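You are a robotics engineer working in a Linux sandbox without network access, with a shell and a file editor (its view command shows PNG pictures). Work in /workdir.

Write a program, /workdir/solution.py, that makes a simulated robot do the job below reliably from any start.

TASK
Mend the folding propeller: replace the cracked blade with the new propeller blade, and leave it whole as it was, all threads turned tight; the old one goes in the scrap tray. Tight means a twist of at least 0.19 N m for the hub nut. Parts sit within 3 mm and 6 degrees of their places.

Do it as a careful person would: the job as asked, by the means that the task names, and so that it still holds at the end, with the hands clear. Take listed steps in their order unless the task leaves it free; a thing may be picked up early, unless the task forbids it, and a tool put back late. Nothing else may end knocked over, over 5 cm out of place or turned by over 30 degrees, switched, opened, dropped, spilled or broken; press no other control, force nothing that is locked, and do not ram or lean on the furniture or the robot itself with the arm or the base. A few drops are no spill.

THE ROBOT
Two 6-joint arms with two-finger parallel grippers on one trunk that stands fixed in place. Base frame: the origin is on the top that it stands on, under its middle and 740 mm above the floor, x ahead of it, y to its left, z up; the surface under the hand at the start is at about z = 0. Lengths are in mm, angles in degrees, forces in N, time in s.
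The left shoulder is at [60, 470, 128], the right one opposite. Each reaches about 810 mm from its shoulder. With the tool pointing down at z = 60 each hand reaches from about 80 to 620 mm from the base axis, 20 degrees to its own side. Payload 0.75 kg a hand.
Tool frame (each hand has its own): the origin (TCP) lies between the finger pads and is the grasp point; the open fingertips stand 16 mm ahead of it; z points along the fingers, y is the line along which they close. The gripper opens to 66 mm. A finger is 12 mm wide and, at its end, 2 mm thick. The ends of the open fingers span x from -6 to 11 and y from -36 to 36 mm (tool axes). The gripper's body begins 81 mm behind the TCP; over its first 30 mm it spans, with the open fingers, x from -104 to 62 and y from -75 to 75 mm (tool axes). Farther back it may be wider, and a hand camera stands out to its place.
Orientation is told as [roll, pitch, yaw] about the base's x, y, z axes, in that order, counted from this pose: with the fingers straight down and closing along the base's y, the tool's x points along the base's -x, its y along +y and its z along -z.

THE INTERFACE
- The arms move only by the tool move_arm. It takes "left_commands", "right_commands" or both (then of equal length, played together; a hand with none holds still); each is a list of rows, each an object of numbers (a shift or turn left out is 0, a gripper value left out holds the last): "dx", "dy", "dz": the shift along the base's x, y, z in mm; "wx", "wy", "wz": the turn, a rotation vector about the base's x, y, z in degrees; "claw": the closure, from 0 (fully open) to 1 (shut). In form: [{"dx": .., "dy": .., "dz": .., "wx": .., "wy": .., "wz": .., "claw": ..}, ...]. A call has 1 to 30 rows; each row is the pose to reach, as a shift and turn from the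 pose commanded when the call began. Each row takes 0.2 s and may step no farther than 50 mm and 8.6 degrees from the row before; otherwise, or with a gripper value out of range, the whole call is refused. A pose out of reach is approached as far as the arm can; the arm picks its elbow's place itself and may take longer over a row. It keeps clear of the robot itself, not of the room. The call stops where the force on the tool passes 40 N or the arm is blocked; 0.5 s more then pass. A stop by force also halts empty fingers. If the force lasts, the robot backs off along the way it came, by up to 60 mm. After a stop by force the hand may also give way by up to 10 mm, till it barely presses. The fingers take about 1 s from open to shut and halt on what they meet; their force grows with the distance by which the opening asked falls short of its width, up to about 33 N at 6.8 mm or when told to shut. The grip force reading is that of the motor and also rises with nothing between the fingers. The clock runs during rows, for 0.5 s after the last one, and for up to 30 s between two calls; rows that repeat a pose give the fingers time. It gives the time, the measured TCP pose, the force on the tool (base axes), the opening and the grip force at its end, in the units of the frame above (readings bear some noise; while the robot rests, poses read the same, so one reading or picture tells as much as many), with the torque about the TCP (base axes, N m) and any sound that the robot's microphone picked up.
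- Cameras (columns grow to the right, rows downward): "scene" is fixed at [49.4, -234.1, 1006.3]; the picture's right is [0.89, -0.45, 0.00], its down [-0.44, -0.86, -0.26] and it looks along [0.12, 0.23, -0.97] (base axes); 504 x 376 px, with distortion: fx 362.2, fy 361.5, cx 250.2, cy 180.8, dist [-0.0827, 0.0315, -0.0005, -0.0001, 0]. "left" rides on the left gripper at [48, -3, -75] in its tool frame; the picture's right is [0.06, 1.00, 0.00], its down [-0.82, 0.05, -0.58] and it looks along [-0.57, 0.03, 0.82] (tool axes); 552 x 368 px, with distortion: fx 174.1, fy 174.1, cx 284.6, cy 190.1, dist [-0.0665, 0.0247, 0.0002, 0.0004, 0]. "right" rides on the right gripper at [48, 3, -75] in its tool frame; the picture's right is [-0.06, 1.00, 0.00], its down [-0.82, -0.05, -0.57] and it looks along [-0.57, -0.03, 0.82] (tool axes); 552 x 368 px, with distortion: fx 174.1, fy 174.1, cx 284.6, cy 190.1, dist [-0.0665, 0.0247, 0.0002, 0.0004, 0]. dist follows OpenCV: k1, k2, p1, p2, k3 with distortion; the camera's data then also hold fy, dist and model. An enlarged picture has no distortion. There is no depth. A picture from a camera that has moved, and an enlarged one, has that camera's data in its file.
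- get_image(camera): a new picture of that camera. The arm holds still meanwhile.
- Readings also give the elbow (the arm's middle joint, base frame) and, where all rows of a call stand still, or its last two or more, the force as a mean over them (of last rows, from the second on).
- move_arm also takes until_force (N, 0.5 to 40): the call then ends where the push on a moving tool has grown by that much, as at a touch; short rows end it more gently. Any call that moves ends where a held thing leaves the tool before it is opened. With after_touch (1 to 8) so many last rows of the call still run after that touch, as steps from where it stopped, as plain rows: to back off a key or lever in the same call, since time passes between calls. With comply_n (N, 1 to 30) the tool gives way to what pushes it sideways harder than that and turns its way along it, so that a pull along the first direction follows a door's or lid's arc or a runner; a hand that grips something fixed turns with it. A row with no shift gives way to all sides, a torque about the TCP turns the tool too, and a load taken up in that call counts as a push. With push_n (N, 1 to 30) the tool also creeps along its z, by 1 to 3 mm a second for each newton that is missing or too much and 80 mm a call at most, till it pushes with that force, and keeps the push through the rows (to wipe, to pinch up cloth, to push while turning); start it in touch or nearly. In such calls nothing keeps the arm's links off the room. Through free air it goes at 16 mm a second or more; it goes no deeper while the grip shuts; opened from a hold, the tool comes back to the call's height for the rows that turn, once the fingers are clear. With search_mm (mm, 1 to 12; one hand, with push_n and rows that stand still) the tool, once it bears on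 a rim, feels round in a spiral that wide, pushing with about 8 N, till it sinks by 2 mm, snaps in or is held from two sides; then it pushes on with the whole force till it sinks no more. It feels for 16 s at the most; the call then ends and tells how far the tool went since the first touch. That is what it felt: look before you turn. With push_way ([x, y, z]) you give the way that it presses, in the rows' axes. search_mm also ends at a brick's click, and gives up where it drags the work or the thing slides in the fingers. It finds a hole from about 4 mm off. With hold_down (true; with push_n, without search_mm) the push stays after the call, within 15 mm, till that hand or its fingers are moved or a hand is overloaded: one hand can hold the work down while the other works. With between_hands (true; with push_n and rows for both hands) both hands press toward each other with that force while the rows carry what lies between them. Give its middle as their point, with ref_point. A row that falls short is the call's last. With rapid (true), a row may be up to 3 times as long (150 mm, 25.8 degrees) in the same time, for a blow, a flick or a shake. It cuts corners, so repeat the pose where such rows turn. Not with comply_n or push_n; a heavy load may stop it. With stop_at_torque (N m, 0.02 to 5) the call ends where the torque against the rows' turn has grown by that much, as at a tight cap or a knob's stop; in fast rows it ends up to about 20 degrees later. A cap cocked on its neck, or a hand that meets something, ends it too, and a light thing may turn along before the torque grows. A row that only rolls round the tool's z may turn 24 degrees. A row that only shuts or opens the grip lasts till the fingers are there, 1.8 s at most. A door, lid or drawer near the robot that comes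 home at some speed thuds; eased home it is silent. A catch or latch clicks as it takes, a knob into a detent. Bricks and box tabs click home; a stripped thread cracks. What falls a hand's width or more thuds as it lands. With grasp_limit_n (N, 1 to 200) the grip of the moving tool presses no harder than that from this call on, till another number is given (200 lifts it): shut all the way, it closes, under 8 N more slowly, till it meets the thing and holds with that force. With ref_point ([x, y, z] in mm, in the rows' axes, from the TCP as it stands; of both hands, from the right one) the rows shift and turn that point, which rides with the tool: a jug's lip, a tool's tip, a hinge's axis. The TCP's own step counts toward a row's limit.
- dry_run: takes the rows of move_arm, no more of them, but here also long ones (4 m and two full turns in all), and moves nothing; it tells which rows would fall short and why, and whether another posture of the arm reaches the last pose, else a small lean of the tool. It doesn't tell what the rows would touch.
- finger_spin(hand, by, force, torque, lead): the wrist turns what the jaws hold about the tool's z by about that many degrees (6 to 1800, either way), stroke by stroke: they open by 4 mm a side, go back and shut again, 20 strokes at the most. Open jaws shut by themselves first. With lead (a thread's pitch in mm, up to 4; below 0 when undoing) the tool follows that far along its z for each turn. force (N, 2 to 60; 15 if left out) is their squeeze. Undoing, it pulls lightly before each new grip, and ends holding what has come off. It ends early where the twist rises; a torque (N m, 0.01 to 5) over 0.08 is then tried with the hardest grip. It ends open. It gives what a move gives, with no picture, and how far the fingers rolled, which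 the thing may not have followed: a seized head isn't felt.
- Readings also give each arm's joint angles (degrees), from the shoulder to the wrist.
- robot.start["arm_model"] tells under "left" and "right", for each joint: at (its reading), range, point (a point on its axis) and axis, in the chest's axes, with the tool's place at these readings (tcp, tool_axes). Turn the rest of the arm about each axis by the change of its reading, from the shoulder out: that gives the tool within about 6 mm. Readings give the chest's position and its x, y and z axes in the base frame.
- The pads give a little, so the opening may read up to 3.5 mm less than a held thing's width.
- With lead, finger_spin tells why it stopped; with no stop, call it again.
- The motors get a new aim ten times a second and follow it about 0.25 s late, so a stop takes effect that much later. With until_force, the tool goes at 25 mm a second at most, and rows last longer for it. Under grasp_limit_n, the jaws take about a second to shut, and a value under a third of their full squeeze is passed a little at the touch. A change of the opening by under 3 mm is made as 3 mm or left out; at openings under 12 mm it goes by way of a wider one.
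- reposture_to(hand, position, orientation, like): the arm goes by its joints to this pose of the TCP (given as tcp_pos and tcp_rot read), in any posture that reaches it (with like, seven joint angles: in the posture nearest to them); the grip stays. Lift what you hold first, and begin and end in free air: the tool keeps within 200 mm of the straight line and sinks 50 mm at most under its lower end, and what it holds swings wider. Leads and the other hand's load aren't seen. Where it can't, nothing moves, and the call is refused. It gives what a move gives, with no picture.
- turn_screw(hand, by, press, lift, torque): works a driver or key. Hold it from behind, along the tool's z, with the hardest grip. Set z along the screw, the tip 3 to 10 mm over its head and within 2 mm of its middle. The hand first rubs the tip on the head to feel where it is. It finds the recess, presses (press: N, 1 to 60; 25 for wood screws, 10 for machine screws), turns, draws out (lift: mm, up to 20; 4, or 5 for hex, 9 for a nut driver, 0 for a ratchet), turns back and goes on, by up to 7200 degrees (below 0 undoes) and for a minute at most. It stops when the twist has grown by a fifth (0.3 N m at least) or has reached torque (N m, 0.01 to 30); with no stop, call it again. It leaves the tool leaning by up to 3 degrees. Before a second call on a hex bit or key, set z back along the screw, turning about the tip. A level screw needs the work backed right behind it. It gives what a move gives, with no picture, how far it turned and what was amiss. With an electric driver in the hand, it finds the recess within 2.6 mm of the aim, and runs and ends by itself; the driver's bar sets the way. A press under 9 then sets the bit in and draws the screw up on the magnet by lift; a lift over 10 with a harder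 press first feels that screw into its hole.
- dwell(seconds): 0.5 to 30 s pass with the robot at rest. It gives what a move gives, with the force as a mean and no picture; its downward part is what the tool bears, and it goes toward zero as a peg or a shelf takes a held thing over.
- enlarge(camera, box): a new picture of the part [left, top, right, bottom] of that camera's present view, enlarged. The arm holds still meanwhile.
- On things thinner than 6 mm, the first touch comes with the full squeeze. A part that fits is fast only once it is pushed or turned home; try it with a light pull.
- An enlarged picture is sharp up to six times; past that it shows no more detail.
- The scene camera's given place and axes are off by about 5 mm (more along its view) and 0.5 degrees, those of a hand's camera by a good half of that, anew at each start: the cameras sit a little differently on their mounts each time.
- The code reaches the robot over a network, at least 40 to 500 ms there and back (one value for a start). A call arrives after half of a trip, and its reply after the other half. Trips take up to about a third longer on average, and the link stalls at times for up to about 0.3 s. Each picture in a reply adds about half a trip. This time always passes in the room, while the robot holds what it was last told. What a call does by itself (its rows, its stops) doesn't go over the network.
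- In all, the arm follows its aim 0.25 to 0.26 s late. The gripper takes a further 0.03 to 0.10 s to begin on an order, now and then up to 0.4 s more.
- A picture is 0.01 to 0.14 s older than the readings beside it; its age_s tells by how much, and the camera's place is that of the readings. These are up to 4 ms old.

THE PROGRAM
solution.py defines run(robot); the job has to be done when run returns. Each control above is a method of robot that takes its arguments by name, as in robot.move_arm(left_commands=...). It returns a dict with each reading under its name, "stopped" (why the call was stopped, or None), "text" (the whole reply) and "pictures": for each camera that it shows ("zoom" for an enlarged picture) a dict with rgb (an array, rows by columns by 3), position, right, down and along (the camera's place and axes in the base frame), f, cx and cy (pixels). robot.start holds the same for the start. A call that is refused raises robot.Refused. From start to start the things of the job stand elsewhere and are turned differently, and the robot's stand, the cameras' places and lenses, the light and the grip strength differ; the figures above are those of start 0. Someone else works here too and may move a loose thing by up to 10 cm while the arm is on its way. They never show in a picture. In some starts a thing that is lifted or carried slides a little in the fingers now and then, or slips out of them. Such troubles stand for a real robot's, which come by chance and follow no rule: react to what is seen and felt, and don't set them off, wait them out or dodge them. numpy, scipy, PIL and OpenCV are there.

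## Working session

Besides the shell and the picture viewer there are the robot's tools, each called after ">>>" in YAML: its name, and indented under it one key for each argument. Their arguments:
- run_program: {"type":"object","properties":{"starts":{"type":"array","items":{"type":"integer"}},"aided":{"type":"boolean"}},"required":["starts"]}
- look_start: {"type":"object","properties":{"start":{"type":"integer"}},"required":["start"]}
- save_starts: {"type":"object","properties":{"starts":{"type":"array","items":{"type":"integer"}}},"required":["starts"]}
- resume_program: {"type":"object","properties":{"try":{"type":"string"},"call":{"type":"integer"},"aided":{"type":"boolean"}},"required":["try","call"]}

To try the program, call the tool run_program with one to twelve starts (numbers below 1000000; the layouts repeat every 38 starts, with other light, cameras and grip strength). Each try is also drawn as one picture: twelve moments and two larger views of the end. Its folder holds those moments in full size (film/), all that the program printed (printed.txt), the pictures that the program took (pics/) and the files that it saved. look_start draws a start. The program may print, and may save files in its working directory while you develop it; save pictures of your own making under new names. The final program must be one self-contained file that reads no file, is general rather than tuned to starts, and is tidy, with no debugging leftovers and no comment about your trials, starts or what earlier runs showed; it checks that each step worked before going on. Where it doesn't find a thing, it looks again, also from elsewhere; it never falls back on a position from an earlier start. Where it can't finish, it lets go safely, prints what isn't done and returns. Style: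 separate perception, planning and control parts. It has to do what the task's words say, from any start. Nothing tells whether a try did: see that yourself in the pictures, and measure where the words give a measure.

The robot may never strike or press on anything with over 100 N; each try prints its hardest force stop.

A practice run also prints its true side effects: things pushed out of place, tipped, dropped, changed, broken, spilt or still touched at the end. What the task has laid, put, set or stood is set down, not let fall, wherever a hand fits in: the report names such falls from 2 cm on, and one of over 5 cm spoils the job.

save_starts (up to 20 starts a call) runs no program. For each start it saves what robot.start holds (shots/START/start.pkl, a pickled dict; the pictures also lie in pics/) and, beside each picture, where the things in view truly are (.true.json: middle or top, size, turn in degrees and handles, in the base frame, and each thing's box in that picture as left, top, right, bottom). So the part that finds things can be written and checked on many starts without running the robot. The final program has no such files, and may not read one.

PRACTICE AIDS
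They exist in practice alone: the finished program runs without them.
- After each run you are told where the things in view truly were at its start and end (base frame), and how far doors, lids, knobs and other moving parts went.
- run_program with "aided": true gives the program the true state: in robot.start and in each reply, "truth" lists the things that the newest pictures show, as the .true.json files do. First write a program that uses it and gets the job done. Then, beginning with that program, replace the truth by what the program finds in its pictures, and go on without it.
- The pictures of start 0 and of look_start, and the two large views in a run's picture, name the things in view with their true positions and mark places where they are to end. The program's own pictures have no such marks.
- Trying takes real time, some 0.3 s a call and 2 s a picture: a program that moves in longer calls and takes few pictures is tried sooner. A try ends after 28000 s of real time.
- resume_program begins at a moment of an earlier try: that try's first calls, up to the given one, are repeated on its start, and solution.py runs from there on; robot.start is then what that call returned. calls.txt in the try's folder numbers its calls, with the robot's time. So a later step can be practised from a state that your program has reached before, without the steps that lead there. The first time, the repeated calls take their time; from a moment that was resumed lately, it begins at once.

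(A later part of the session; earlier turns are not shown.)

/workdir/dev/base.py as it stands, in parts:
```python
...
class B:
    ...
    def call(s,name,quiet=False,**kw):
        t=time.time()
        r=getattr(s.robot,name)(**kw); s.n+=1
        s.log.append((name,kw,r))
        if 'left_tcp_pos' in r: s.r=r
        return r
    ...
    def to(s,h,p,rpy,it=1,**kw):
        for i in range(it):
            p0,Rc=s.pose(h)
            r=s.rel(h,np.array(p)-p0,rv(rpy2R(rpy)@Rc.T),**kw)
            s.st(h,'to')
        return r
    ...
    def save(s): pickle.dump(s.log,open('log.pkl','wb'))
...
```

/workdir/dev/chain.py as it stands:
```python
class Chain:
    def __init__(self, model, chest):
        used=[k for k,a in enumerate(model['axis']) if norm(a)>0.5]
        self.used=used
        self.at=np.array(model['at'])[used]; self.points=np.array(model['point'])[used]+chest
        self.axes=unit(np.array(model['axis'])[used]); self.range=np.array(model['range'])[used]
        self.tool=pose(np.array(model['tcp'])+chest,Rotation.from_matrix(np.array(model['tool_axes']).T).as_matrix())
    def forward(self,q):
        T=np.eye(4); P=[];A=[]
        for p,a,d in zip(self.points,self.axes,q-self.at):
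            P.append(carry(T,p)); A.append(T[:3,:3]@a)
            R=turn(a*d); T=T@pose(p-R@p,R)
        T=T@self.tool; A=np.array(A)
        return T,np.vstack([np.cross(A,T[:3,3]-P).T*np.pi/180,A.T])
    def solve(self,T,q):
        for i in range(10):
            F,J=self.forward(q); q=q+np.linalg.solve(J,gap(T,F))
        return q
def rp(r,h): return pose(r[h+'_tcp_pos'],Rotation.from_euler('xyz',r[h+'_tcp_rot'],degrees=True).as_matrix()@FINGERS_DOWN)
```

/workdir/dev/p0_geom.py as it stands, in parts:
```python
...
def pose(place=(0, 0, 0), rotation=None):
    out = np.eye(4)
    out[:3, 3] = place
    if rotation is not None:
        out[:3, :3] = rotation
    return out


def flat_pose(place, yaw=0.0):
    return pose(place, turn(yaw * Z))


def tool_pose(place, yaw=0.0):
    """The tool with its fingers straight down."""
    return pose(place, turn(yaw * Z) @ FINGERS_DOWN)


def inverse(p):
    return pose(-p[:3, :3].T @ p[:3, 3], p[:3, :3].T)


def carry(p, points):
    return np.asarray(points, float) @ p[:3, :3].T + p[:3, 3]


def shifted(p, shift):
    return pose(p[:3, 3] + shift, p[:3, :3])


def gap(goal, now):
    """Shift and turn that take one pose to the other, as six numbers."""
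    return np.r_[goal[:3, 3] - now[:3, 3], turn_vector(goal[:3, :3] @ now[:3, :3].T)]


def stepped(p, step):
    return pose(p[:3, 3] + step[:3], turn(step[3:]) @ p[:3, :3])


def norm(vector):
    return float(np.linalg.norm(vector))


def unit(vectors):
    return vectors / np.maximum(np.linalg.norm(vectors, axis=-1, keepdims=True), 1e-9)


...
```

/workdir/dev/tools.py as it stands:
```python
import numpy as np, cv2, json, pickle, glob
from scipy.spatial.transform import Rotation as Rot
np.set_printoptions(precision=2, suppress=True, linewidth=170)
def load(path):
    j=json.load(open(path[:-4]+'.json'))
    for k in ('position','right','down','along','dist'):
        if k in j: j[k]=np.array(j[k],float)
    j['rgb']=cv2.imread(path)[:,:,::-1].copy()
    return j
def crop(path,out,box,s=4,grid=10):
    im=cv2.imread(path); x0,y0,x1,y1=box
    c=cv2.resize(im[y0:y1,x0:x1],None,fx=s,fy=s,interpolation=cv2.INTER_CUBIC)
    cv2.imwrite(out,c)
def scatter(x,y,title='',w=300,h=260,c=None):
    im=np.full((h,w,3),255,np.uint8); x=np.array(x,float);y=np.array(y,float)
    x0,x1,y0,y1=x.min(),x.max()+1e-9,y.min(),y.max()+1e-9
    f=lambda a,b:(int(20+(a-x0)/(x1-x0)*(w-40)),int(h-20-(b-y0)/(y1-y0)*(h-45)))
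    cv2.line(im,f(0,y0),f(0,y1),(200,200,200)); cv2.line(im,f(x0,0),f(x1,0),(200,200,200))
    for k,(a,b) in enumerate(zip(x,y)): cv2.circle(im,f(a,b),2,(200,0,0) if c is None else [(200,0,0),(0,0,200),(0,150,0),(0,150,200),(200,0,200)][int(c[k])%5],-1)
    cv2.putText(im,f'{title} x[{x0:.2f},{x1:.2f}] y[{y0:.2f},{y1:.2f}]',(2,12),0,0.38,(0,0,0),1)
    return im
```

```bash
cd /workdir; cat > dev/p1_vision.py <<'E'

# ============================================================================
# Perception: pictures, colours, and fitting a shape's outline to a picture
# ============================================================================

TABLE_COLOUR = np.array([122.0, 152.0, 132.0])


def ramp(value, low, high):
    return np.clip((value - low) / (high - low), 0, 1)


def chroma(rgb):
    logs = np.log(rgb + 6.0)
    return logs[..., 0] - logs[..., 1], logs[..., 2] - logs[..., 1]


def colours(rgb):
    """How well each pixel matches each of the job's materials, from 0 to 1."""
    red, blue = chroma(rgb)
    light = rgb.max(-1)
    green = -red - blue
    bluish = ramp(blue - red, 0.45, 0.9) * ramp(blue, 0.05, 0.2)
    warm = ramp(-blue, 0.15, 0.3) * ramp(light, 60, 90)
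    return {
        "table": ramp(green, 0.14, 0.24) * ramp(-red, 0.02, 0.1) * ramp(blue, 0.06, -0.02)
        * ramp(-blue, 0.5, 0.35) * ramp(light, 35, 55),
        "orange": warm * ramp(red, 0.28, 0.45) * ramp(red + blue, 0.55, 0.35),
        "wood": warm * ramp(red, 0.02, 0.1) * ramp(red, 0.45, 0.3) * ramp(-blue, 1.0, 0.75),
        "red": ramp(red, 0.45, 0.65) * ramp(red + blue, 0.35, 0.55) * ramp(light, 35, 55),
        "blue": bluish,
        "pale": ramp(np.hypot(red, blue), 0.3, 0.17) * ramp(green, 0.24, 0.14) * ramp(light, 75, 105),
        "dark": ramp(light, 100, 75) * (1 - bluish),
        "light": ramp(light, 85, 110),
    }


def balanced(rgb):
    """The picture with the camera's cast and exposure taken out, by the table top's colour."""
    rgb = rgb.astype(np.float32)
    few = rgb[::4, ::4].reshape(-1, 3)
    red, blue = chroma(few)
    top = (red < -0.1) & (red > -0.45) & (blue < -0.03) & (blue > -0.35) & (few[:, 1] > 70)
    if top.mean() < 0.03:
        return rgb
    gain = TABLE_COLOUR / np.median(few[top], 0)
    return rgb * (gain * np.clip(gain[1], 0.8, 1.4) / gain[1]).astype(np.float32)


class View:
    """One picture and its camera. 'camera' is the best known pose of that camera."""

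    def __init__(self, picture):
        axes = np.column_stack([picture["right"], picture["down"], picture["along"]])
        self.camera = pose(picture["position"], Rotation.from_matrix(axes).as_matrix())
        self.focal = np.array([picture["f"], picture.get("fy", picture["f"])], float)
        self.centre = np.array([picture["cx"], picture["cy"]], float)
        self.dist = np.array(picture.get("dist", np.zeros(5)), float)
        self.image = cv2.GaussianBlur(balanced(np.asarray(picture["rgb"])), (0, 0), 0.6)
        self.size = np.array(self.image.shape[1::-1])
        self.hidden = np.zeros(self.image.shape[:2], np.uint8)

    def pixels(self, points):
        local = carry(inverse(self.camera), points)
        xy = local[..., :2] / np.maximum(local[..., 2:], 1.0)
        x, y = xy[..., 0], xy[..., 1]
        r2 = np.minimum(x * x + y * y, 4.0)
        k1, k2, p1, p2, k3 = self.dist
        radial = 1 + r2 * (k1 + r2 * (k2 + r2 * k3))
        bent = np.stack([x * radial + 2 * p1 * x * y + p2 * (r2 + 2 * x * x),
                         y * radial + p1 * (r2 + 2 * y * y) + 2 * p2 * x * y], -1)
        return bent * self.focal + self.centre

    def lookup(self, layer, pixels):
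        flat = np.clip(pixels.reshape(-1, pixels.shape[-2], 2), -9, 9999).astype(np.float32)
        found = cv2.remap(layer, flat, None, cv2.INTER_LINEAR, borderMode=cv2.BORDER_REPLICATE)
        return found.reshape(pixels.shape[:-1] + layer.shape[2:])

    def shows(self, pixels):
        inside = np.all((pixels > 1) & (pixels < self.size - 2), -1)
        return inside & (self.lookup(self.hidden, pixels) == 0)

    def hide(self, pixels, margin=0):
        """Marks the convex patch round these pixels as covered by something nearer."""
        patch = cv2.convexHull(np.clip(pixels, -9999, 9999).round().astype(np.int32))
        cv2.fillConvexPoly(self.hidden, patch, 255)
        if margin:
            cv2.polylines(self.hidden, [patch], True, 255, int(2 * margin) + 1)

    def scale(self, point):
        """Pixels to a millimetre at this point."""
        return self.focal[0] / max(carry(inverse(self.camera), point)[2], 1.0)


def ring(radius, z, centre=(0, 0), count=40):
    angle = np.arange(count) * 2 * np.pi / count
    return np.c_[centre[0] + radius * np.cos(angle), centre[1] + radius * np.sin(angle), np.full(count, z)]


def lathe(profile, centre=(0, 0)):
    return np.vstack([ring(radius, z, centre) for radius, z in profile])


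def slab(length, width, heights, corner=0.0):
    arc = np.linspace(0, np.pi / 2, 6 if corner else 1)
    return np.array([(sx * (length / 2 - corner) + corner * np.cos(t),
                      sy * (width / 2 - corner) + corner * np.sin(t), z)
                     for k, (sx, sy) in enumerate([(1, 1), (-1, 1), (-1, -1), (1, -1)])
                     for t in arc + k * np.pi / 2 for z in heights])


class Contour:
    """A line that parts one material (on its inner side) from others."""

    def __init__(self, vertices, inside, outside, step, keep=None, weight=1.0):
        self.vertices = np.asarray(vertices, float)
        self.inside, self.outside = inside.split(), outside.split()
        self.step, self.keep, self.weight = step, keep, weight
        self.place = pose()

    def at(self, place, weight=1.0):
        moved = copy.copy(self)
        moved.place, moved.weight = place @ self.place, self.weight * weight
        return moved

    def line(self, eye):
        return self.vertices

    def outline(self, eye):
        """Evenly spread points of the line as seen from eye, and its direction at each."""
        line = self.line(carry(inverse(self.place), eye))
        legs = np.diff(line, axis=0)
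        ends = np.r_[0, np.cumsum(np.linalg.norm(legs, axis=1))]
        marks = np.arange(self.step / 2, ends[-1], self.step)
        leg = np.searchsorted(ends, marks, "right") - 1
        ways = unit(legs)[leg]
        points = line[leg] + ways * (marks - ends[leg])[:, None]
        kept = self.keep(points) if self.keep else slice(None)
        return carry(self.place, points[kept]), ways[kept] @ self.place[:3, :3].T


class Solid(Contour):
    """The silhouette of a convex body."""

    def line(self, eye):
        rays = unit(self.vertices - eye)
        ahead = unit(rays.mean(0))
        for _ in range(40):
            widest = rays[np.argmin(rays @ ahead)]
            if widest @ ahead > 0.2:
                break
            ahead = unit(ahead + 0.2 * widest)
        side = unit(np.cross(ahead, X if abs(ahead[0]) < 0.8 else Y))
        flat = np.c_[rays @ side, rays @ np.cross(ahead, side)] / np.maximum(rays @ ahead, 0.01)[:, None]
        loop = cv2.convexHull((flat * 1000).astype(np.float32), returnPoints=False)[:, 0]
        return self.vertices[np.r_[loop, loop[0]]]


class Loft(Contour):
    """The silhouette of a long body, given as cross-sections along its x."""

    def line(self, eye):
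        rays, (dy, dz) = self.vertices - eye, -eye[1:]
        angle = np.arctan2(dy * rays[..., 2] - dz * rays[..., 1], dy * rays[..., 1] + dz * rays[..., 2])
        k = np.arange(len(rays))
        return np.vstack([self.vertices[k, angle.argmax(1)], self.vertices[k, angle.argmin(1)][::-1]])


def find_edges(view, contour, place, reach):
    """Looks across a contour, up to reach pixels to either side, for its change of material.

    Gives the contour's points in view, the pixels of the edges found, their normals and their weights."""
    points, ways = contour.outline(carry(inverse(place), view.camera[:3, 3]))
    at = view.pixels(carry(place, points))
    seen = view.shows(at) if len(at) else []
    if not np.any(seen):
        return np.zeros((0, 3)), np.zeros((0, 2)), np.zeros((0, 2)), np.zeros(0)
    points, at = points[seen], at[seen]
    way = unit(view.pixels(carry(place, points + 0.1 * ways[seen])) - at)
    normal = np.c_[way[:, 1], -way[:, 0]]
    steps = np.arange(-2 * round(reach) - 8, 2 * round(reach) + 9) / 2
    spots = at[:, None] + steps[None, :, None] * normal[:, None]
    rgb = sum(view.lookup(view.image, spots + k * way[:, None]) for k in (-0.8, 0, 0.8)) / 3
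    kinds, shown = colours(rgb), view.shows(spots)
    inner = np.max([kinds[k] for k in contour.inside], 0) * shown
    outer = np.max([kinds[k] for k in contour.outside], 0) * shown * (1 - inner)
    slope = np.linalg.norm(np.gradient(rgb, axis=1), axis=-1)
    middle = np.arange(8, len(steps) - 8)
    fits = (inner[:, middle - 3] + inner[:, middle - 5]) * (outer[:, middle + 3] + outer[:, middle + 5]) / 4
    best = (fits * slope[:, middle] * np.exp(-0.5 * (steps[middle] / reach) ** 2)).argmax(1)
    window = middle[best][:, None] + np.arange(-3, 4)
    peak = np.take_along_axis(slope, window, 1)
    sharp = peak[:, 3] / np.maximum(peak.max(1), 1e-6)
    weight = ramp(fits[np.arange(len(at)), best], 0.25, 0.6) * ramp(peak[:, 3], 1.5, 4) * ramp(sharp, 0.5, 0.8)
    peak = np.maximum(peak - 0.5 * peak.max(1, keepdims=True), 0) + 1e-9
    offset = (peak * steps[window]).sum(1) / peak.sum(1)
    return points, at + offset[:, None] * normal, normal, weight


Fit = namedtuple("Fit", "pose support count doubt")


def fit(views, shape, guess, spread, reach=6.0, start=None):
    """The pose near guess at which the shape's contours lie on the edges in the views.

    spread: how far the guess may be off, in three shifts and three turns. reach: how far to look, in mm.
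    The result also tells the share and number of points that met an edge, and the doubt left in the pose."""
    spread = np.asarray(spread, float)
    step = np.zeros(6) if start is None else gap(start, guess)
    for stage in (1.0, 0.7, 0.45, 0.25, 0.1, 0.0, 0.0):
        place, edges = stepped(guess, step), []
        for view in views:
            width = float(np.clip(reach * stage * view.scale(place[:3, 3]), 2.0, 30.0))
            found = [find_edges(view, contour, place, width) for contour in shape]
            trust = np.concatenate([np.full(len(f[0]), c.weight) for c, f in zip(shape, found)])
            noise = max(0.3 + view.focal[0] / 3000, width / 6)
            edges.append((view, noise, trust, *map(np.concatenate, zip(*found))))
        weight = np.concatenate([e[-1] for e in edges])
        trust = np.concatenate([e[2] for e in edges])

        def misses(trial):
            moved = stepped(guess, trial)
            return np.concatenate([((view.pixels(carry(moved, points)) - spots) * normals).sum(1) / noise
                                   for view, noise, _, points, spots, normals, _ in edges])

        for _ in range(4):
            miss = misses(step)
            slopes = np.array([(misses(step + 0.01 * axis) - miss) / 0.01 for axis in np.eye(6)]).T
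            share = 0.25 * weight * trust / (1 + miss ** 2)
            stiffness = slopes.T @ (slopes * share[:, None]) + np.diag(spread ** -2.0)
            step = step - np.linalg.solve(stiffness, slopes.T @ (share * miss) + step / spread ** 2)
    met = int(np.sum((weight > 0.3) & (np.abs(misses(step)) < 2.5)))
    return Fit(stepped(guess, step), met / max(len(weight), 1), met, np.sqrt(np.diag(np.linalg.inv(stiffness))))

E
cat > dev/p2_shapes.py <<'E'

# ============================================================================
# Perception: the shapes of the things. The stand's origin is on the table under
# the shaft, its y along the blades; a part's origin is under its middle (a
# blade's under its hole), with x along the part.
# ============================================================================

PIN_OFFSET = 26.0
BLADE_SEAT, BAR_SEAT, NUT_SEAT, SPINNER_SEAT = 45.0, 53.0, 62.0, 62.0
REST_HEIGHT, REST_MIDDLE = 24.0, 75.0

BLADE_SECTIONS = [(12, 8.4, 8), (20, 8.7, 8), (28, 10.9, 6), (38, 14.2, 3), (50, 16.8, 1.4), (62, 18.2, 1.2),
                  (74, 18.9, 1), (86, 17.9, 1), (100, 16.8, 1), (115, 14.6, 1), (130, 12.6, 1), (142, 10.1, 0.8),
                  (152, 7.7, 0.6), (159, 4.8, 0.5), (163.5, 1.4, 0.5)]
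BLADE_BODY = np.array([[(x, -half, 0), (x, half, 0), (x, half, top), (x, -half, top)]
                       for x, half, top in BLADE_SECTIONS])
BLADE_ROOT = lathe([(10.45, 0), (10.45, 8)])
BAR_BODY = slab(73.7, 23.6, (0, 9), 7.0)
SPINNER_BODY = lathe([(18.1, 0), (18.1, 24), (16.8, 30), (14.3, 35), (11, 39), (8, 42), (4.5, 44.5), (1, 46)])

BLADE_WING = Loft(BLADE_BODY, "orange", "table pale wood red dark", 2.0)
BLADE = [BLADE_WING,
         Solid(BLADE_ROOT, "orange", "table pale wood red dark", 1.0, keep=lambda p: p[:, 0] < 6),
         Solid(ring(3.0, 8), "dark pale table wood", "orange", 0.8)]
BAR = [Solid(BAR_BODY, "blue", "table pale orange dark wood red", 1.2)]
SPINNER = [Solid(SPINNER_BODY, "pale", "table blue orange dark wood red", 1.2)]
REST = [Solid(slab(199, 89.7, [8.2]), "wood", "table", 4.0)]
PLATE = [Solid(slab(79.8, 300, [6.8]), "pale", "table", 3.0)]

# A finger's silhouette, in the tool's frame with the jaws shut.
FINGER_EDGE = np.array([(11.8, 13.65, -4), (9.0, 1.4, 16), (9.0, 0, 16), (-1.2, 0, 16), (-8.45, 2.0, -4)])


def finger_edges(opening):
    edge = FINGER_EDGE + opening / 2 * Y
    return edge[::-1], edge * (1, -1, 1)


def placed(shape, place, weight=1.0):
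    return [contour.at(place, weight) for contour in shape]


def blade_seat(side):
    """A blade's pose on the stand; side is +1 for the pin towards the stand's +y, else -1."""
    return flat_pose((0, side * PIN_OFFSET, BLADE_SEAT), side * 90)

E
sed -i '1i import copy\nfrom collections import namedtuple\n' dev/p0_geom.py
cat > dev/t1.py <<'E'
import sys; sys.path.insert(0,'dev')
from tools import *
for f in ('p0_geom','p1_vision','p2_shapes','chain'): exec(open(f'dev/{f}.py').read())
G=[]
for s in range(40):
    st=pickle.load(open(f'shots/{s}/start.pkl','rb'))
    for h in ('left','right'):
        v=View(st['pictures'][h]); T=rp(st,h); v.camera=inverse(T)@v.camera
        sh=[Contour(e,'dark','light',0.7) for e in finger_edges(st[h+'_gripper_width'])]
        f=fit([v],sh,pose(),[3,3,3,.3,.3,.3],8)
        if f.support>0.8: G.append(gap(f.pose,pose()))
G=np.array(G); print(len(G),G.mean(0),G.std(0),f)
E
time python3 dev/t1.py
```

```text
59 [ 0.04 -0.11 -0.09  0.04 -0.17 -0.03] [2.41 2.03 2.86 0.11 0.1  0.18] Fit(pose=array([[ 1.  , -0.  , -0.  ,  0.21],
       [ 0.  ,  1.  ,  0.  ,  1.32],
       [ 0.  , -0.  ,  1.  ,  0.96],
       [ 0.  ,  0.  ,  0.  ,  1.  ]]), support=0.9135802469135802, count=148, doubt=array([0.07, 0.11, 0.18, 0.24, 0.26, 0.14]))
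real	0m2.763s
user	0m2.740s
sys	0m0.124s
```

```bash
cd /workdir; cat > dev/e4.py <<'E'
def run(robot):
    b=B(robot); st=robot.start
    H=np.array([t for t in st['truth'] if t['name']=='spinner'][0]['centre'])*[1,1,0]
    h='left' if H[1]>0 else 'right'; sg=1 if h=='left' else -1; o='right' if h=='left' else 'left'
    ch=Chain(st['arm_model'][h],np.array(st['chest position']))
    rec=[]
    def play(poses,tag,**kw):
        nonlocal cmd
        rows=[dict(zip(('dx','dy','dz','wx','wy','wz'),map(float,gap(p,cmd)))) for p in poses]
        r=b.call('move_arm',**{h+'_commands':rows},**kw); cmd=poses[-1]
        if r['stopped']: print(tag,r['stopped']); cmd=rp(r,h)
        q=np.array(r[h+'_joint angles'])[ch.used]
        rec.append((tag,r['time'],ch.solve(cmd,q),ch.solve(rp(r,h),q),gap(cmd,rp(r,h)),r[h+'_force'],r[h+'_torque']))
        return r
    def go(T,step=25,tag='go',**kw):
        g=gap(T,cmd); n=int(max(1,np.ceil(norm(g[:3])/step),np.ceil(norm(g[3:])/8)))
        return play([stepped(cmd,g*k/n) for k in range(1,n+1)],tag,**kw)
    try:
        print(b.call('dry_run',**{h+'_commands':[{'dz':10},{'dz':900}]}))
        print(b.call('dry_run',**{h+'_commands':[{'dz':10}]}))
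        b.to(o,[330,-sg*470,270],[0,0,0])
        cmd=rp(b.r,h)
        T0=tool_pose(H+[0,0,150],-90*sg); go(T0)
        r=go(shifted(T0,[0,0,20]),until_force=0.5); print(r['text'])
        print(b.call('move_arm',**{h+'_commands':[{'dz':0}]},comply_n=10)['text'][-300:])
        for k in range(2): play([cmd],'wait')
        go(T0)
        q0=ch.solve(T0,rec[-1][3])
        amp=np.array([0.8,2.4,1.6,1.6,1.6,1.2])
        for a in list(np.arange(0,1.01,.125))+list(np.arange(.875,-1.01,-.125))+list(np.arange(-.875,1.01,.125)):
            play([ch.forward(q0+a*amp)[0]],'ramp')
        rng=np.random.default_rng(0)
        for k in range(40):
            go(stepped(T0,rng.normal(size=6)*[1,1,1,.1,.1,.1]*rng.choice([2,5,12])),step=rng.choice([5,25]),tag='rnd')
    finally:
        b.save(); pickle.dump(rec,open('rec.pkl','wb'))
E
cat dev/base.py dev/p0_geom.py dev/chain.py dev/e4.py > solution.py
```

```text
(no output)
```

>>> run_program:
  starts: [3,34]
  aided: true

```text
start 3: the program ran to its end; ended at 91 s after 90 calls; force stops 0; side effects: none; picture: runs/007_start3/film.png
truly, at the start (base frame, mm): propeller blade middle [269.0, 372.0, 28.0], turned -5.0 degrees; propeller blade middle [215.0, 153.0, 49.0], turned 90.0 degrees; clamp bar middle [215.0, 50.0, 57.0], turned -90.0 degrees; spinner middle [215.0, 50.0, 85.0], turned -90.0 degrees; cracked blade middle [215.0, -53.0, 49.0], turned -90.0 degrees; scrap tray top [247.0, -273.0, 4.0], turned -72.0 degrees; blade rest middle [267.0, 372.0, 12.0], turned -95.0 degrees; leaflet middle [549.0, 48.0, 133.0], turned -94.0 degrees; scrap tray middle [247.0, -273.0, 14.0], turned -72.0 degrees; parts bin middle [550.0, 390.0, 30.0], turned -90.0 degrees; copper link middle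 [-20.0, -150.0, 8.0], turned -90.0 degrees; parts bin middle [550.0, 560.0, 30.0], turned -90.0 degrees
truly, at the end (base frame, mm): propeller blade middle [269.0, 372.0, 28.0], turned -5.0 degrees; propeller blade middle [215.0, 153.0, 49.0], turned 90.0 degrees; clamp bar middle [215.0, 50.0, 57.0], turned -90.0 degrees; spinner middle [215.0, 50.0, 85.0], turned -90.0 degrees; cracked blade middle [215.0, -53.0, 49.0], turned -90.0 degrees; scrap tray top [247.0, -273.0, 4.0], turned -72.0 degrees; copper link middle [-20.0, -150.0, 8.0], turned -90.0 degrees; leaflet middle [549.0, 48.0, 133.0], turned -94.0 degrees; scrap tray middle [247.0, -273.0, 14.0], turned -72.0 degrees; field case middle [570.0, -380.0, 38.0], turned -90.0 degrees; blade rest middle [267.0, 372.0, 12.0], turned -95.0 degrees
0], 'size': [175.0, 38.0, 8.0], 'yaw': -90.0, 'tilt': 0, 'foot_top_z': [45.0, 53.0]}, {'name': 'scrap tray', 'top': [247.0, -273.0, 4.0], 'size': [90.0, 220.0], 'yaw': -72.0}, {'name': 'blade rest', 'centre': [267.0, 372.0, 12.0], 'size': [90.0, 200.0, 24.0], 'yaw': -95.0, 'tilt': 0, 'foot_top_z': [0.0, 24.0]}, {'name': 'leaflet', 'centre': [549.0, 48.0, 133.0], 'size': [420.0, 193.0, 265.0], 'yaw': -94.0, 'tilt': 0, 'foot_top_z': [0.0, 265.0]}, {'name': 'scrap tray', 'centre': [247.0, -273.0, 14.0], 'size': [100.0, 230.0, 28.0], 'yaw': -72.0, 'tilt': 0, 'foot_top_z': [0.0, 28.0]}, {'name': 'parts bin', 'centre': [550.0, 390.0, 30.0], 'size': [130.0, 230.0, 60.0], 'yaw': -90.0, 'tilt': 0, 'foot_top_z': [0.0, 60.0]}, {'name': 'copper link', 'centre': [-20.0, -150.0, 8.0], 'size': [42.0, 14.0, 16.0], 'yaw': -90.0, 'tilt': 0, 'foot_top_z': [0.0, 17.0]}, {'name': 'parts bin', 'centre': [550.0, 560.0, 30.0], 'size': [130.0, 230.0, 60.0], 'yaw': -90.0, 'tilt': 0, 'foot_top_z':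 [0.0, 60.0]}], 'pictures': {}}
#3 t=4.5 to right p=[331.3, -471.5, 273.4] rot=[1.0, 0.7, 0.0] F=[1.6, 0.0, -3.1] T=[-0.06, -0.42, -0.01] w=66.1 g=0.1 stop=None
go stopped in row 1 (left hand): the force on the tool changed by as much as was asked; the commanded pose now lies on the row's line, as far along as the tool got
time: 8.6
left_tcp_pos: [214.9, 53.2, 152.3]
left_tcp_rot: [-1.0, 0.4, -89.8]
left_force: [-3.2, 8.3, -2.3]
left_torque: [-0.14, 0.05, -0.03]
left_gripper_width: 66.1
left_grasp_force: 0.1
left_joint angles: [69.3, 18.1, 0.0, 80.0, 0.8, 82.6, -20.7]
left_elbow: [113.1, 330.2, 394.9]
right_tcp_pos: [331.0, -472.7, 273.9]
right_tcp_rot: [0.9, 0.7, -0.1]
right_force: [-2.9, -1.0, -2.6]
right_torque: [0.1, -0.19, 0.04]
right_gripper_width: 66.1
right_grasp_force: 0.0
right_joint angles: [-1.2, -15.7, 0.0, 97.9, 0.9, 98.5, -1.1]
right_elbow: [36.0, -468.9, 433.0]
left joints allow a turn about the tool's z of: [150.0, -190.0]
chest position: [0.1, -0.1, 127.9]
chest axes: [[1.0, 0.0, 0.0], [0.0, 1.0, 0.0], [0.0, 0.0, 1.0]]
stopped in row 1 (left hand): the force on the tool changed by as much as was asked; the commanded pose now lies on the row's line, as far along as the tool got
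ipper_width: 66.1
right_grasp_force: 0.1
right_joint angles: [-1.2, -15.7, 0.0, 97.9, 0.9, 98.5, -1.1]
right_elbow: [36.0, -468.9, 433.0]
left joints allow a turn about the tool's z of: [150.0, -190.0]
chest position: [0.1, -0.1, 127.9]
chest axes: [[1.0, 0.0, 0.0], [0.0, 1.0, 0.0], [0.0, 0.0, 1.0]]

start 34: the program ran to its end; ended at 98 s after 90 calls; force stops 0; side effects: none; picture: runs/007_start34/film.png
truly, at the start (base frame, mm): propeller blade middle [241.0, 245.0, 28.0], turned -23.0 degrees; propeller blade middle [215.0, 53.0, 49.0], turned 90.0 degrees; clamp bar middle [215.0, -50.0, 57.0], turned -90.0 degrees; spinner middle [215.0, -50.0, 85.0], turned -90.0 degrees; cracked blade middle [215.0, -153.0, 49.0], turned -90.0 degrees; scrap tray top [297.0, -372.0, 4.0], turned -82.0 degrees; leaflet middle [545.0, -57.0, 133.0], turned -80.0 degrees; blade rest middle [240.0, 245.0, 12.0], turned -113.0 degrees; scrap tray middle [297.0, -372.0, 14.0], turned -82.0 degrees; parts bin middle [550.0, 290.0, 30.0], turned -90.0 degrees; copper link middle [-20.0, -250.0, 8.0], turned -90.0 degrees
truly, at the end (base frame, mm): propeller blade middle [241.0, 245.0, 28.0], turned -23.0 degrees; propeller blade middle [215.0, 53.0, 49.0], turned 90.0 degrees; clamp bar middle [215.0, -50.0, 57.0], turned -90.0 degrees; spinner middle [215.0, -50.0, 85.0], turned -90.0 degrees; cracked blade middle [215.0, -153.0, 49.0], turned -90.0 degrees; scrap tray top [297.0, -372.0, 4.0], turned -82.0 degrees; leaflet middle [545.0, -57.0, 133.0], turned -80.0 degrees; blade rest middle [240.0, 245.0, 12.0], turned -113.0 degrees; copper link middle [-20.0, -250.0, 8.0], turned -90.0 degrees; parts bin middle [550.0, 460.0, 30.0],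 turned -90.0 degrees; scrap tray middle [297.0, -372.0, 14.0], turned -82.0 degrees; parts bin middle [550.0, 290.0, 30.0], turned -90.0 degrees
 'size': [36.0, 36.0, 46.0], 'yaw': -90.0, 'tilt': 0, 'foot_top_z': [62.0, 108.0]}, {'name': 'cracked blade', 'centre': [215.0, -153.0, 49.0], 'size': [175.0, 38.0, 8.0], 'yaw': -90.0, 'tilt': 0, 'foot_top_z': [45.0, 53.0]}, {'name': 'scrap tray', 'top': [297.0, -372.0, 4.0], 'size': [90.0, 220.0], 'yaw': -82.0}, {'name': 'leaflet', 'centre': [545.0, -57.0, 133.0], 'size': [420.0, 193.0, 265.0], 'yaw': -80.0, 'tilt': 0, 'foot_top_z': [0.0, 265.0]}, {'name': 'blade rest', 'centre': [240.0, 245.0, 12.0], 'size': [90.0, 200.0, 24.0], 'yaw': -113.0, 'tilt': 0, 'foot_top_z': [0.0, 24.0]}, {'name': 'scrap tray', 'centre': [297.0, -372.0, 14.0], 'size': [100.0, 230.0, 28.0], 'yaw': -82.0, 'tilt': 0, 'foot_top_z': [0.0, 28.0]}, {'name': 'parts bin', 'centre': [550.0, 290.0, 30.0], 'size': [130.0, 230.0, 60.0], 'yaw': -90.0, 'tilt': 0, 'foot_top_z': [0.0, 60.0]}, {'name': 'copper link', 'centre': [-20.0, -250.0, 8.0], 'size': [42.0, 14.0, 16.0], 'yaw': -90.0, 'tilt': 0, 'foot_top_z': [0.0, 17.0]}], 'pictures': {}}
#3 t=4.5 to left p=[333.1, 470.6, 273.9] rot=[-0.8, 0.3, 0.0] F=[11.5, -0.1, 5.2] T=[0.08, -0.37, 0.05] w=66.0 g=0.1 stop=None
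go stopped in row 1 (right hand): the force on the tool changed by as much as was asked; the commanded pose now lies on the row's line, as far along as the tool got
time: 8.8
left_tcp_pos: [332.2, 471.1, 274.0]
left_tcp_rot: [-0.9, 0.4, 0.1]
left_force: [-2.8, 0.1, -0.8]
left_torque: [0.09, -0.07, 0.02]
left_gripper_width: 66.0
left_grasp_force: 0.1
left_joint angles: [-0.9, -15.6, 0.0, 97.8, 0.9, 98.3, -0.7]
left_elbow: [36.1, 470.0, 432.9]
right_tcp_pos: [215.0, -54.1, 152.7]
right_tcp_rot: [1.0, 0.3, 89.5]
right_force: [3.6, 7.1, 5.0]
right_torque: [-0.27, 0.21, -0.02]
right_gripper_width: 66.0
right_grasp_force: 0.1
right_joint angles: [69.2, 18.0, 0.0, 80.2, 0.8, 82.5, -20.4]
right_elbow: [113.1, -330.0, 395.0]
right joints allow a turn about the tool's z of: [190.0, -150.0]
chest position: [0.0, 0.1, 128.0]
chest axes: [[1.0, 0.0, 0.0], [0.0, 1.0, 0.0], [0.0, 0.0, 1.0]]
stopped in row 1 (right hand): the force on the tool changed by as much as was asked; the commanded pose now lies on the row's line, as far along as the tool got
pper_width: 66.0
right_grasp_force: 0.1
right_joint angles: [69.2, 18.0, 0.0, 80.2, 0.8, 82.5, -20.4]
right_elbow: [113.1, -330.0, 395.0]
right joints allow a turn about the tool's z of: [190.0, -150.0]
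chest position: [0.0, 0.1, 128.0]
chest axes: [[1.0, 0.0, 0.0], [0.0, 1.0, 0.0], [0.0, 0.0, 1.0]]
```

```bash
cd /workdir; cat > dev/m4.py <<'E'
import sys; sys.path.insert(0,'dev')
from tools import *
rows=[]
for d in sorted(glob.glob('runs/*'))[-2:]:
    rec=pickle.load(open(d+'/rec.pkl','rb'))
    R=[r for r in rec if r[0] in('ramp',)]
    C=np.array([r[2] for r in R]); Q=np.array([r[3] for r in R]); c0=C[0]
    rows.append(np.hstack([scatter(C[:,j]-c0[j],Q[:,j]-c0[j],h=220) for j in range(6)]))
    R=[r for r in rec if r[0] in('rnd',)]
    C=np.array([r[2] for r in R]); Q=np.array([r[3] for r in R])
    rows.append(np.hstack([scatter((C[1:]-Q[:-1])[:,j],(C-Q)[1:,j],h=220) for j in range(6)]))
    print(d,c0)
    for r in rec[:5]: print(r[0],r[1],r[2]-r[3],r[4],r[5])
cv2.imwrite('pics/m.png',np.vstack(rows))
E
python3 dev/m4.py
```

```text
runs/007_start3 [ 69.75  18.34  80.15  -0.02  81.56 -20.29]
go 7.6 [ 0.7   0.56 -0.75 -0.94 -0.47  0.14] [-0.3  -5.5  -0.5  -0.29 -1.1  -0.7 ] [-6.2, 16.0, -5.0]
go 8.6 [0. 0. 0. 0. 0. 0.] [0. 0. 0. 0. 0. 0.] [-3.2, 8.3, -2.3]
wait 10.4 [-0.03  0.04  0.01  0.06  0.09 -0.03] [-0.1  0.3 -0.3  0.1  0.1  0. ] [-4.2, 10.3, -3.5]
wait 11.3 [-0.04  0.    0.08  0.06  0.05 -0.04] [-0.1  0.5 -0.4  0.1  0.1  0. ] [-3.8, 12.0, -3.4]
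go 12.2 [ 0.13  0.21  0.25 -0.08  0.05  0.34] [-1.1  0.8 -2.9  0.5  0.1  0.2] [0.8, -0.8, 4.3]
runs/007_start34 [ 69.76  18.35  80.14  -0.02  81.56 -20.29]
go 7.7 [ 0.57  0.43 -0.5  -0.87 -0.78  0.09] [ 0.4   5.2  -0.8   0.49 -1.1   0.6 ] [-4.5, -14.1, -2.5]
go 8.8 [0. 0. 0. 0. 0. 0.] [0. 0. 0. 0. 0. 0.] [3.6, 7.1, 5.0]
wait 10.8 [-0.01 -0.02 -0.07  0.03 -0.   -0.02] [ 0.1  0.3  0.5  0.1 -0.   0. ] [1.7, 6.8, 3.4]
wait 11.7 [-0.03 -0.01 -0.08  0.03 -0.   -0.03] [ 0.2  0.3  0.5  0.1 -0.   0. ] [2.2, 6.4, 2.8]
go 12.7 [ 0.31  0.38 -0.32 -0.39  0.12  0.17] [-0.6  1.4 -1.3 -0.3 -0.3  0.2] [2.3, 5.7, 4.9]
```

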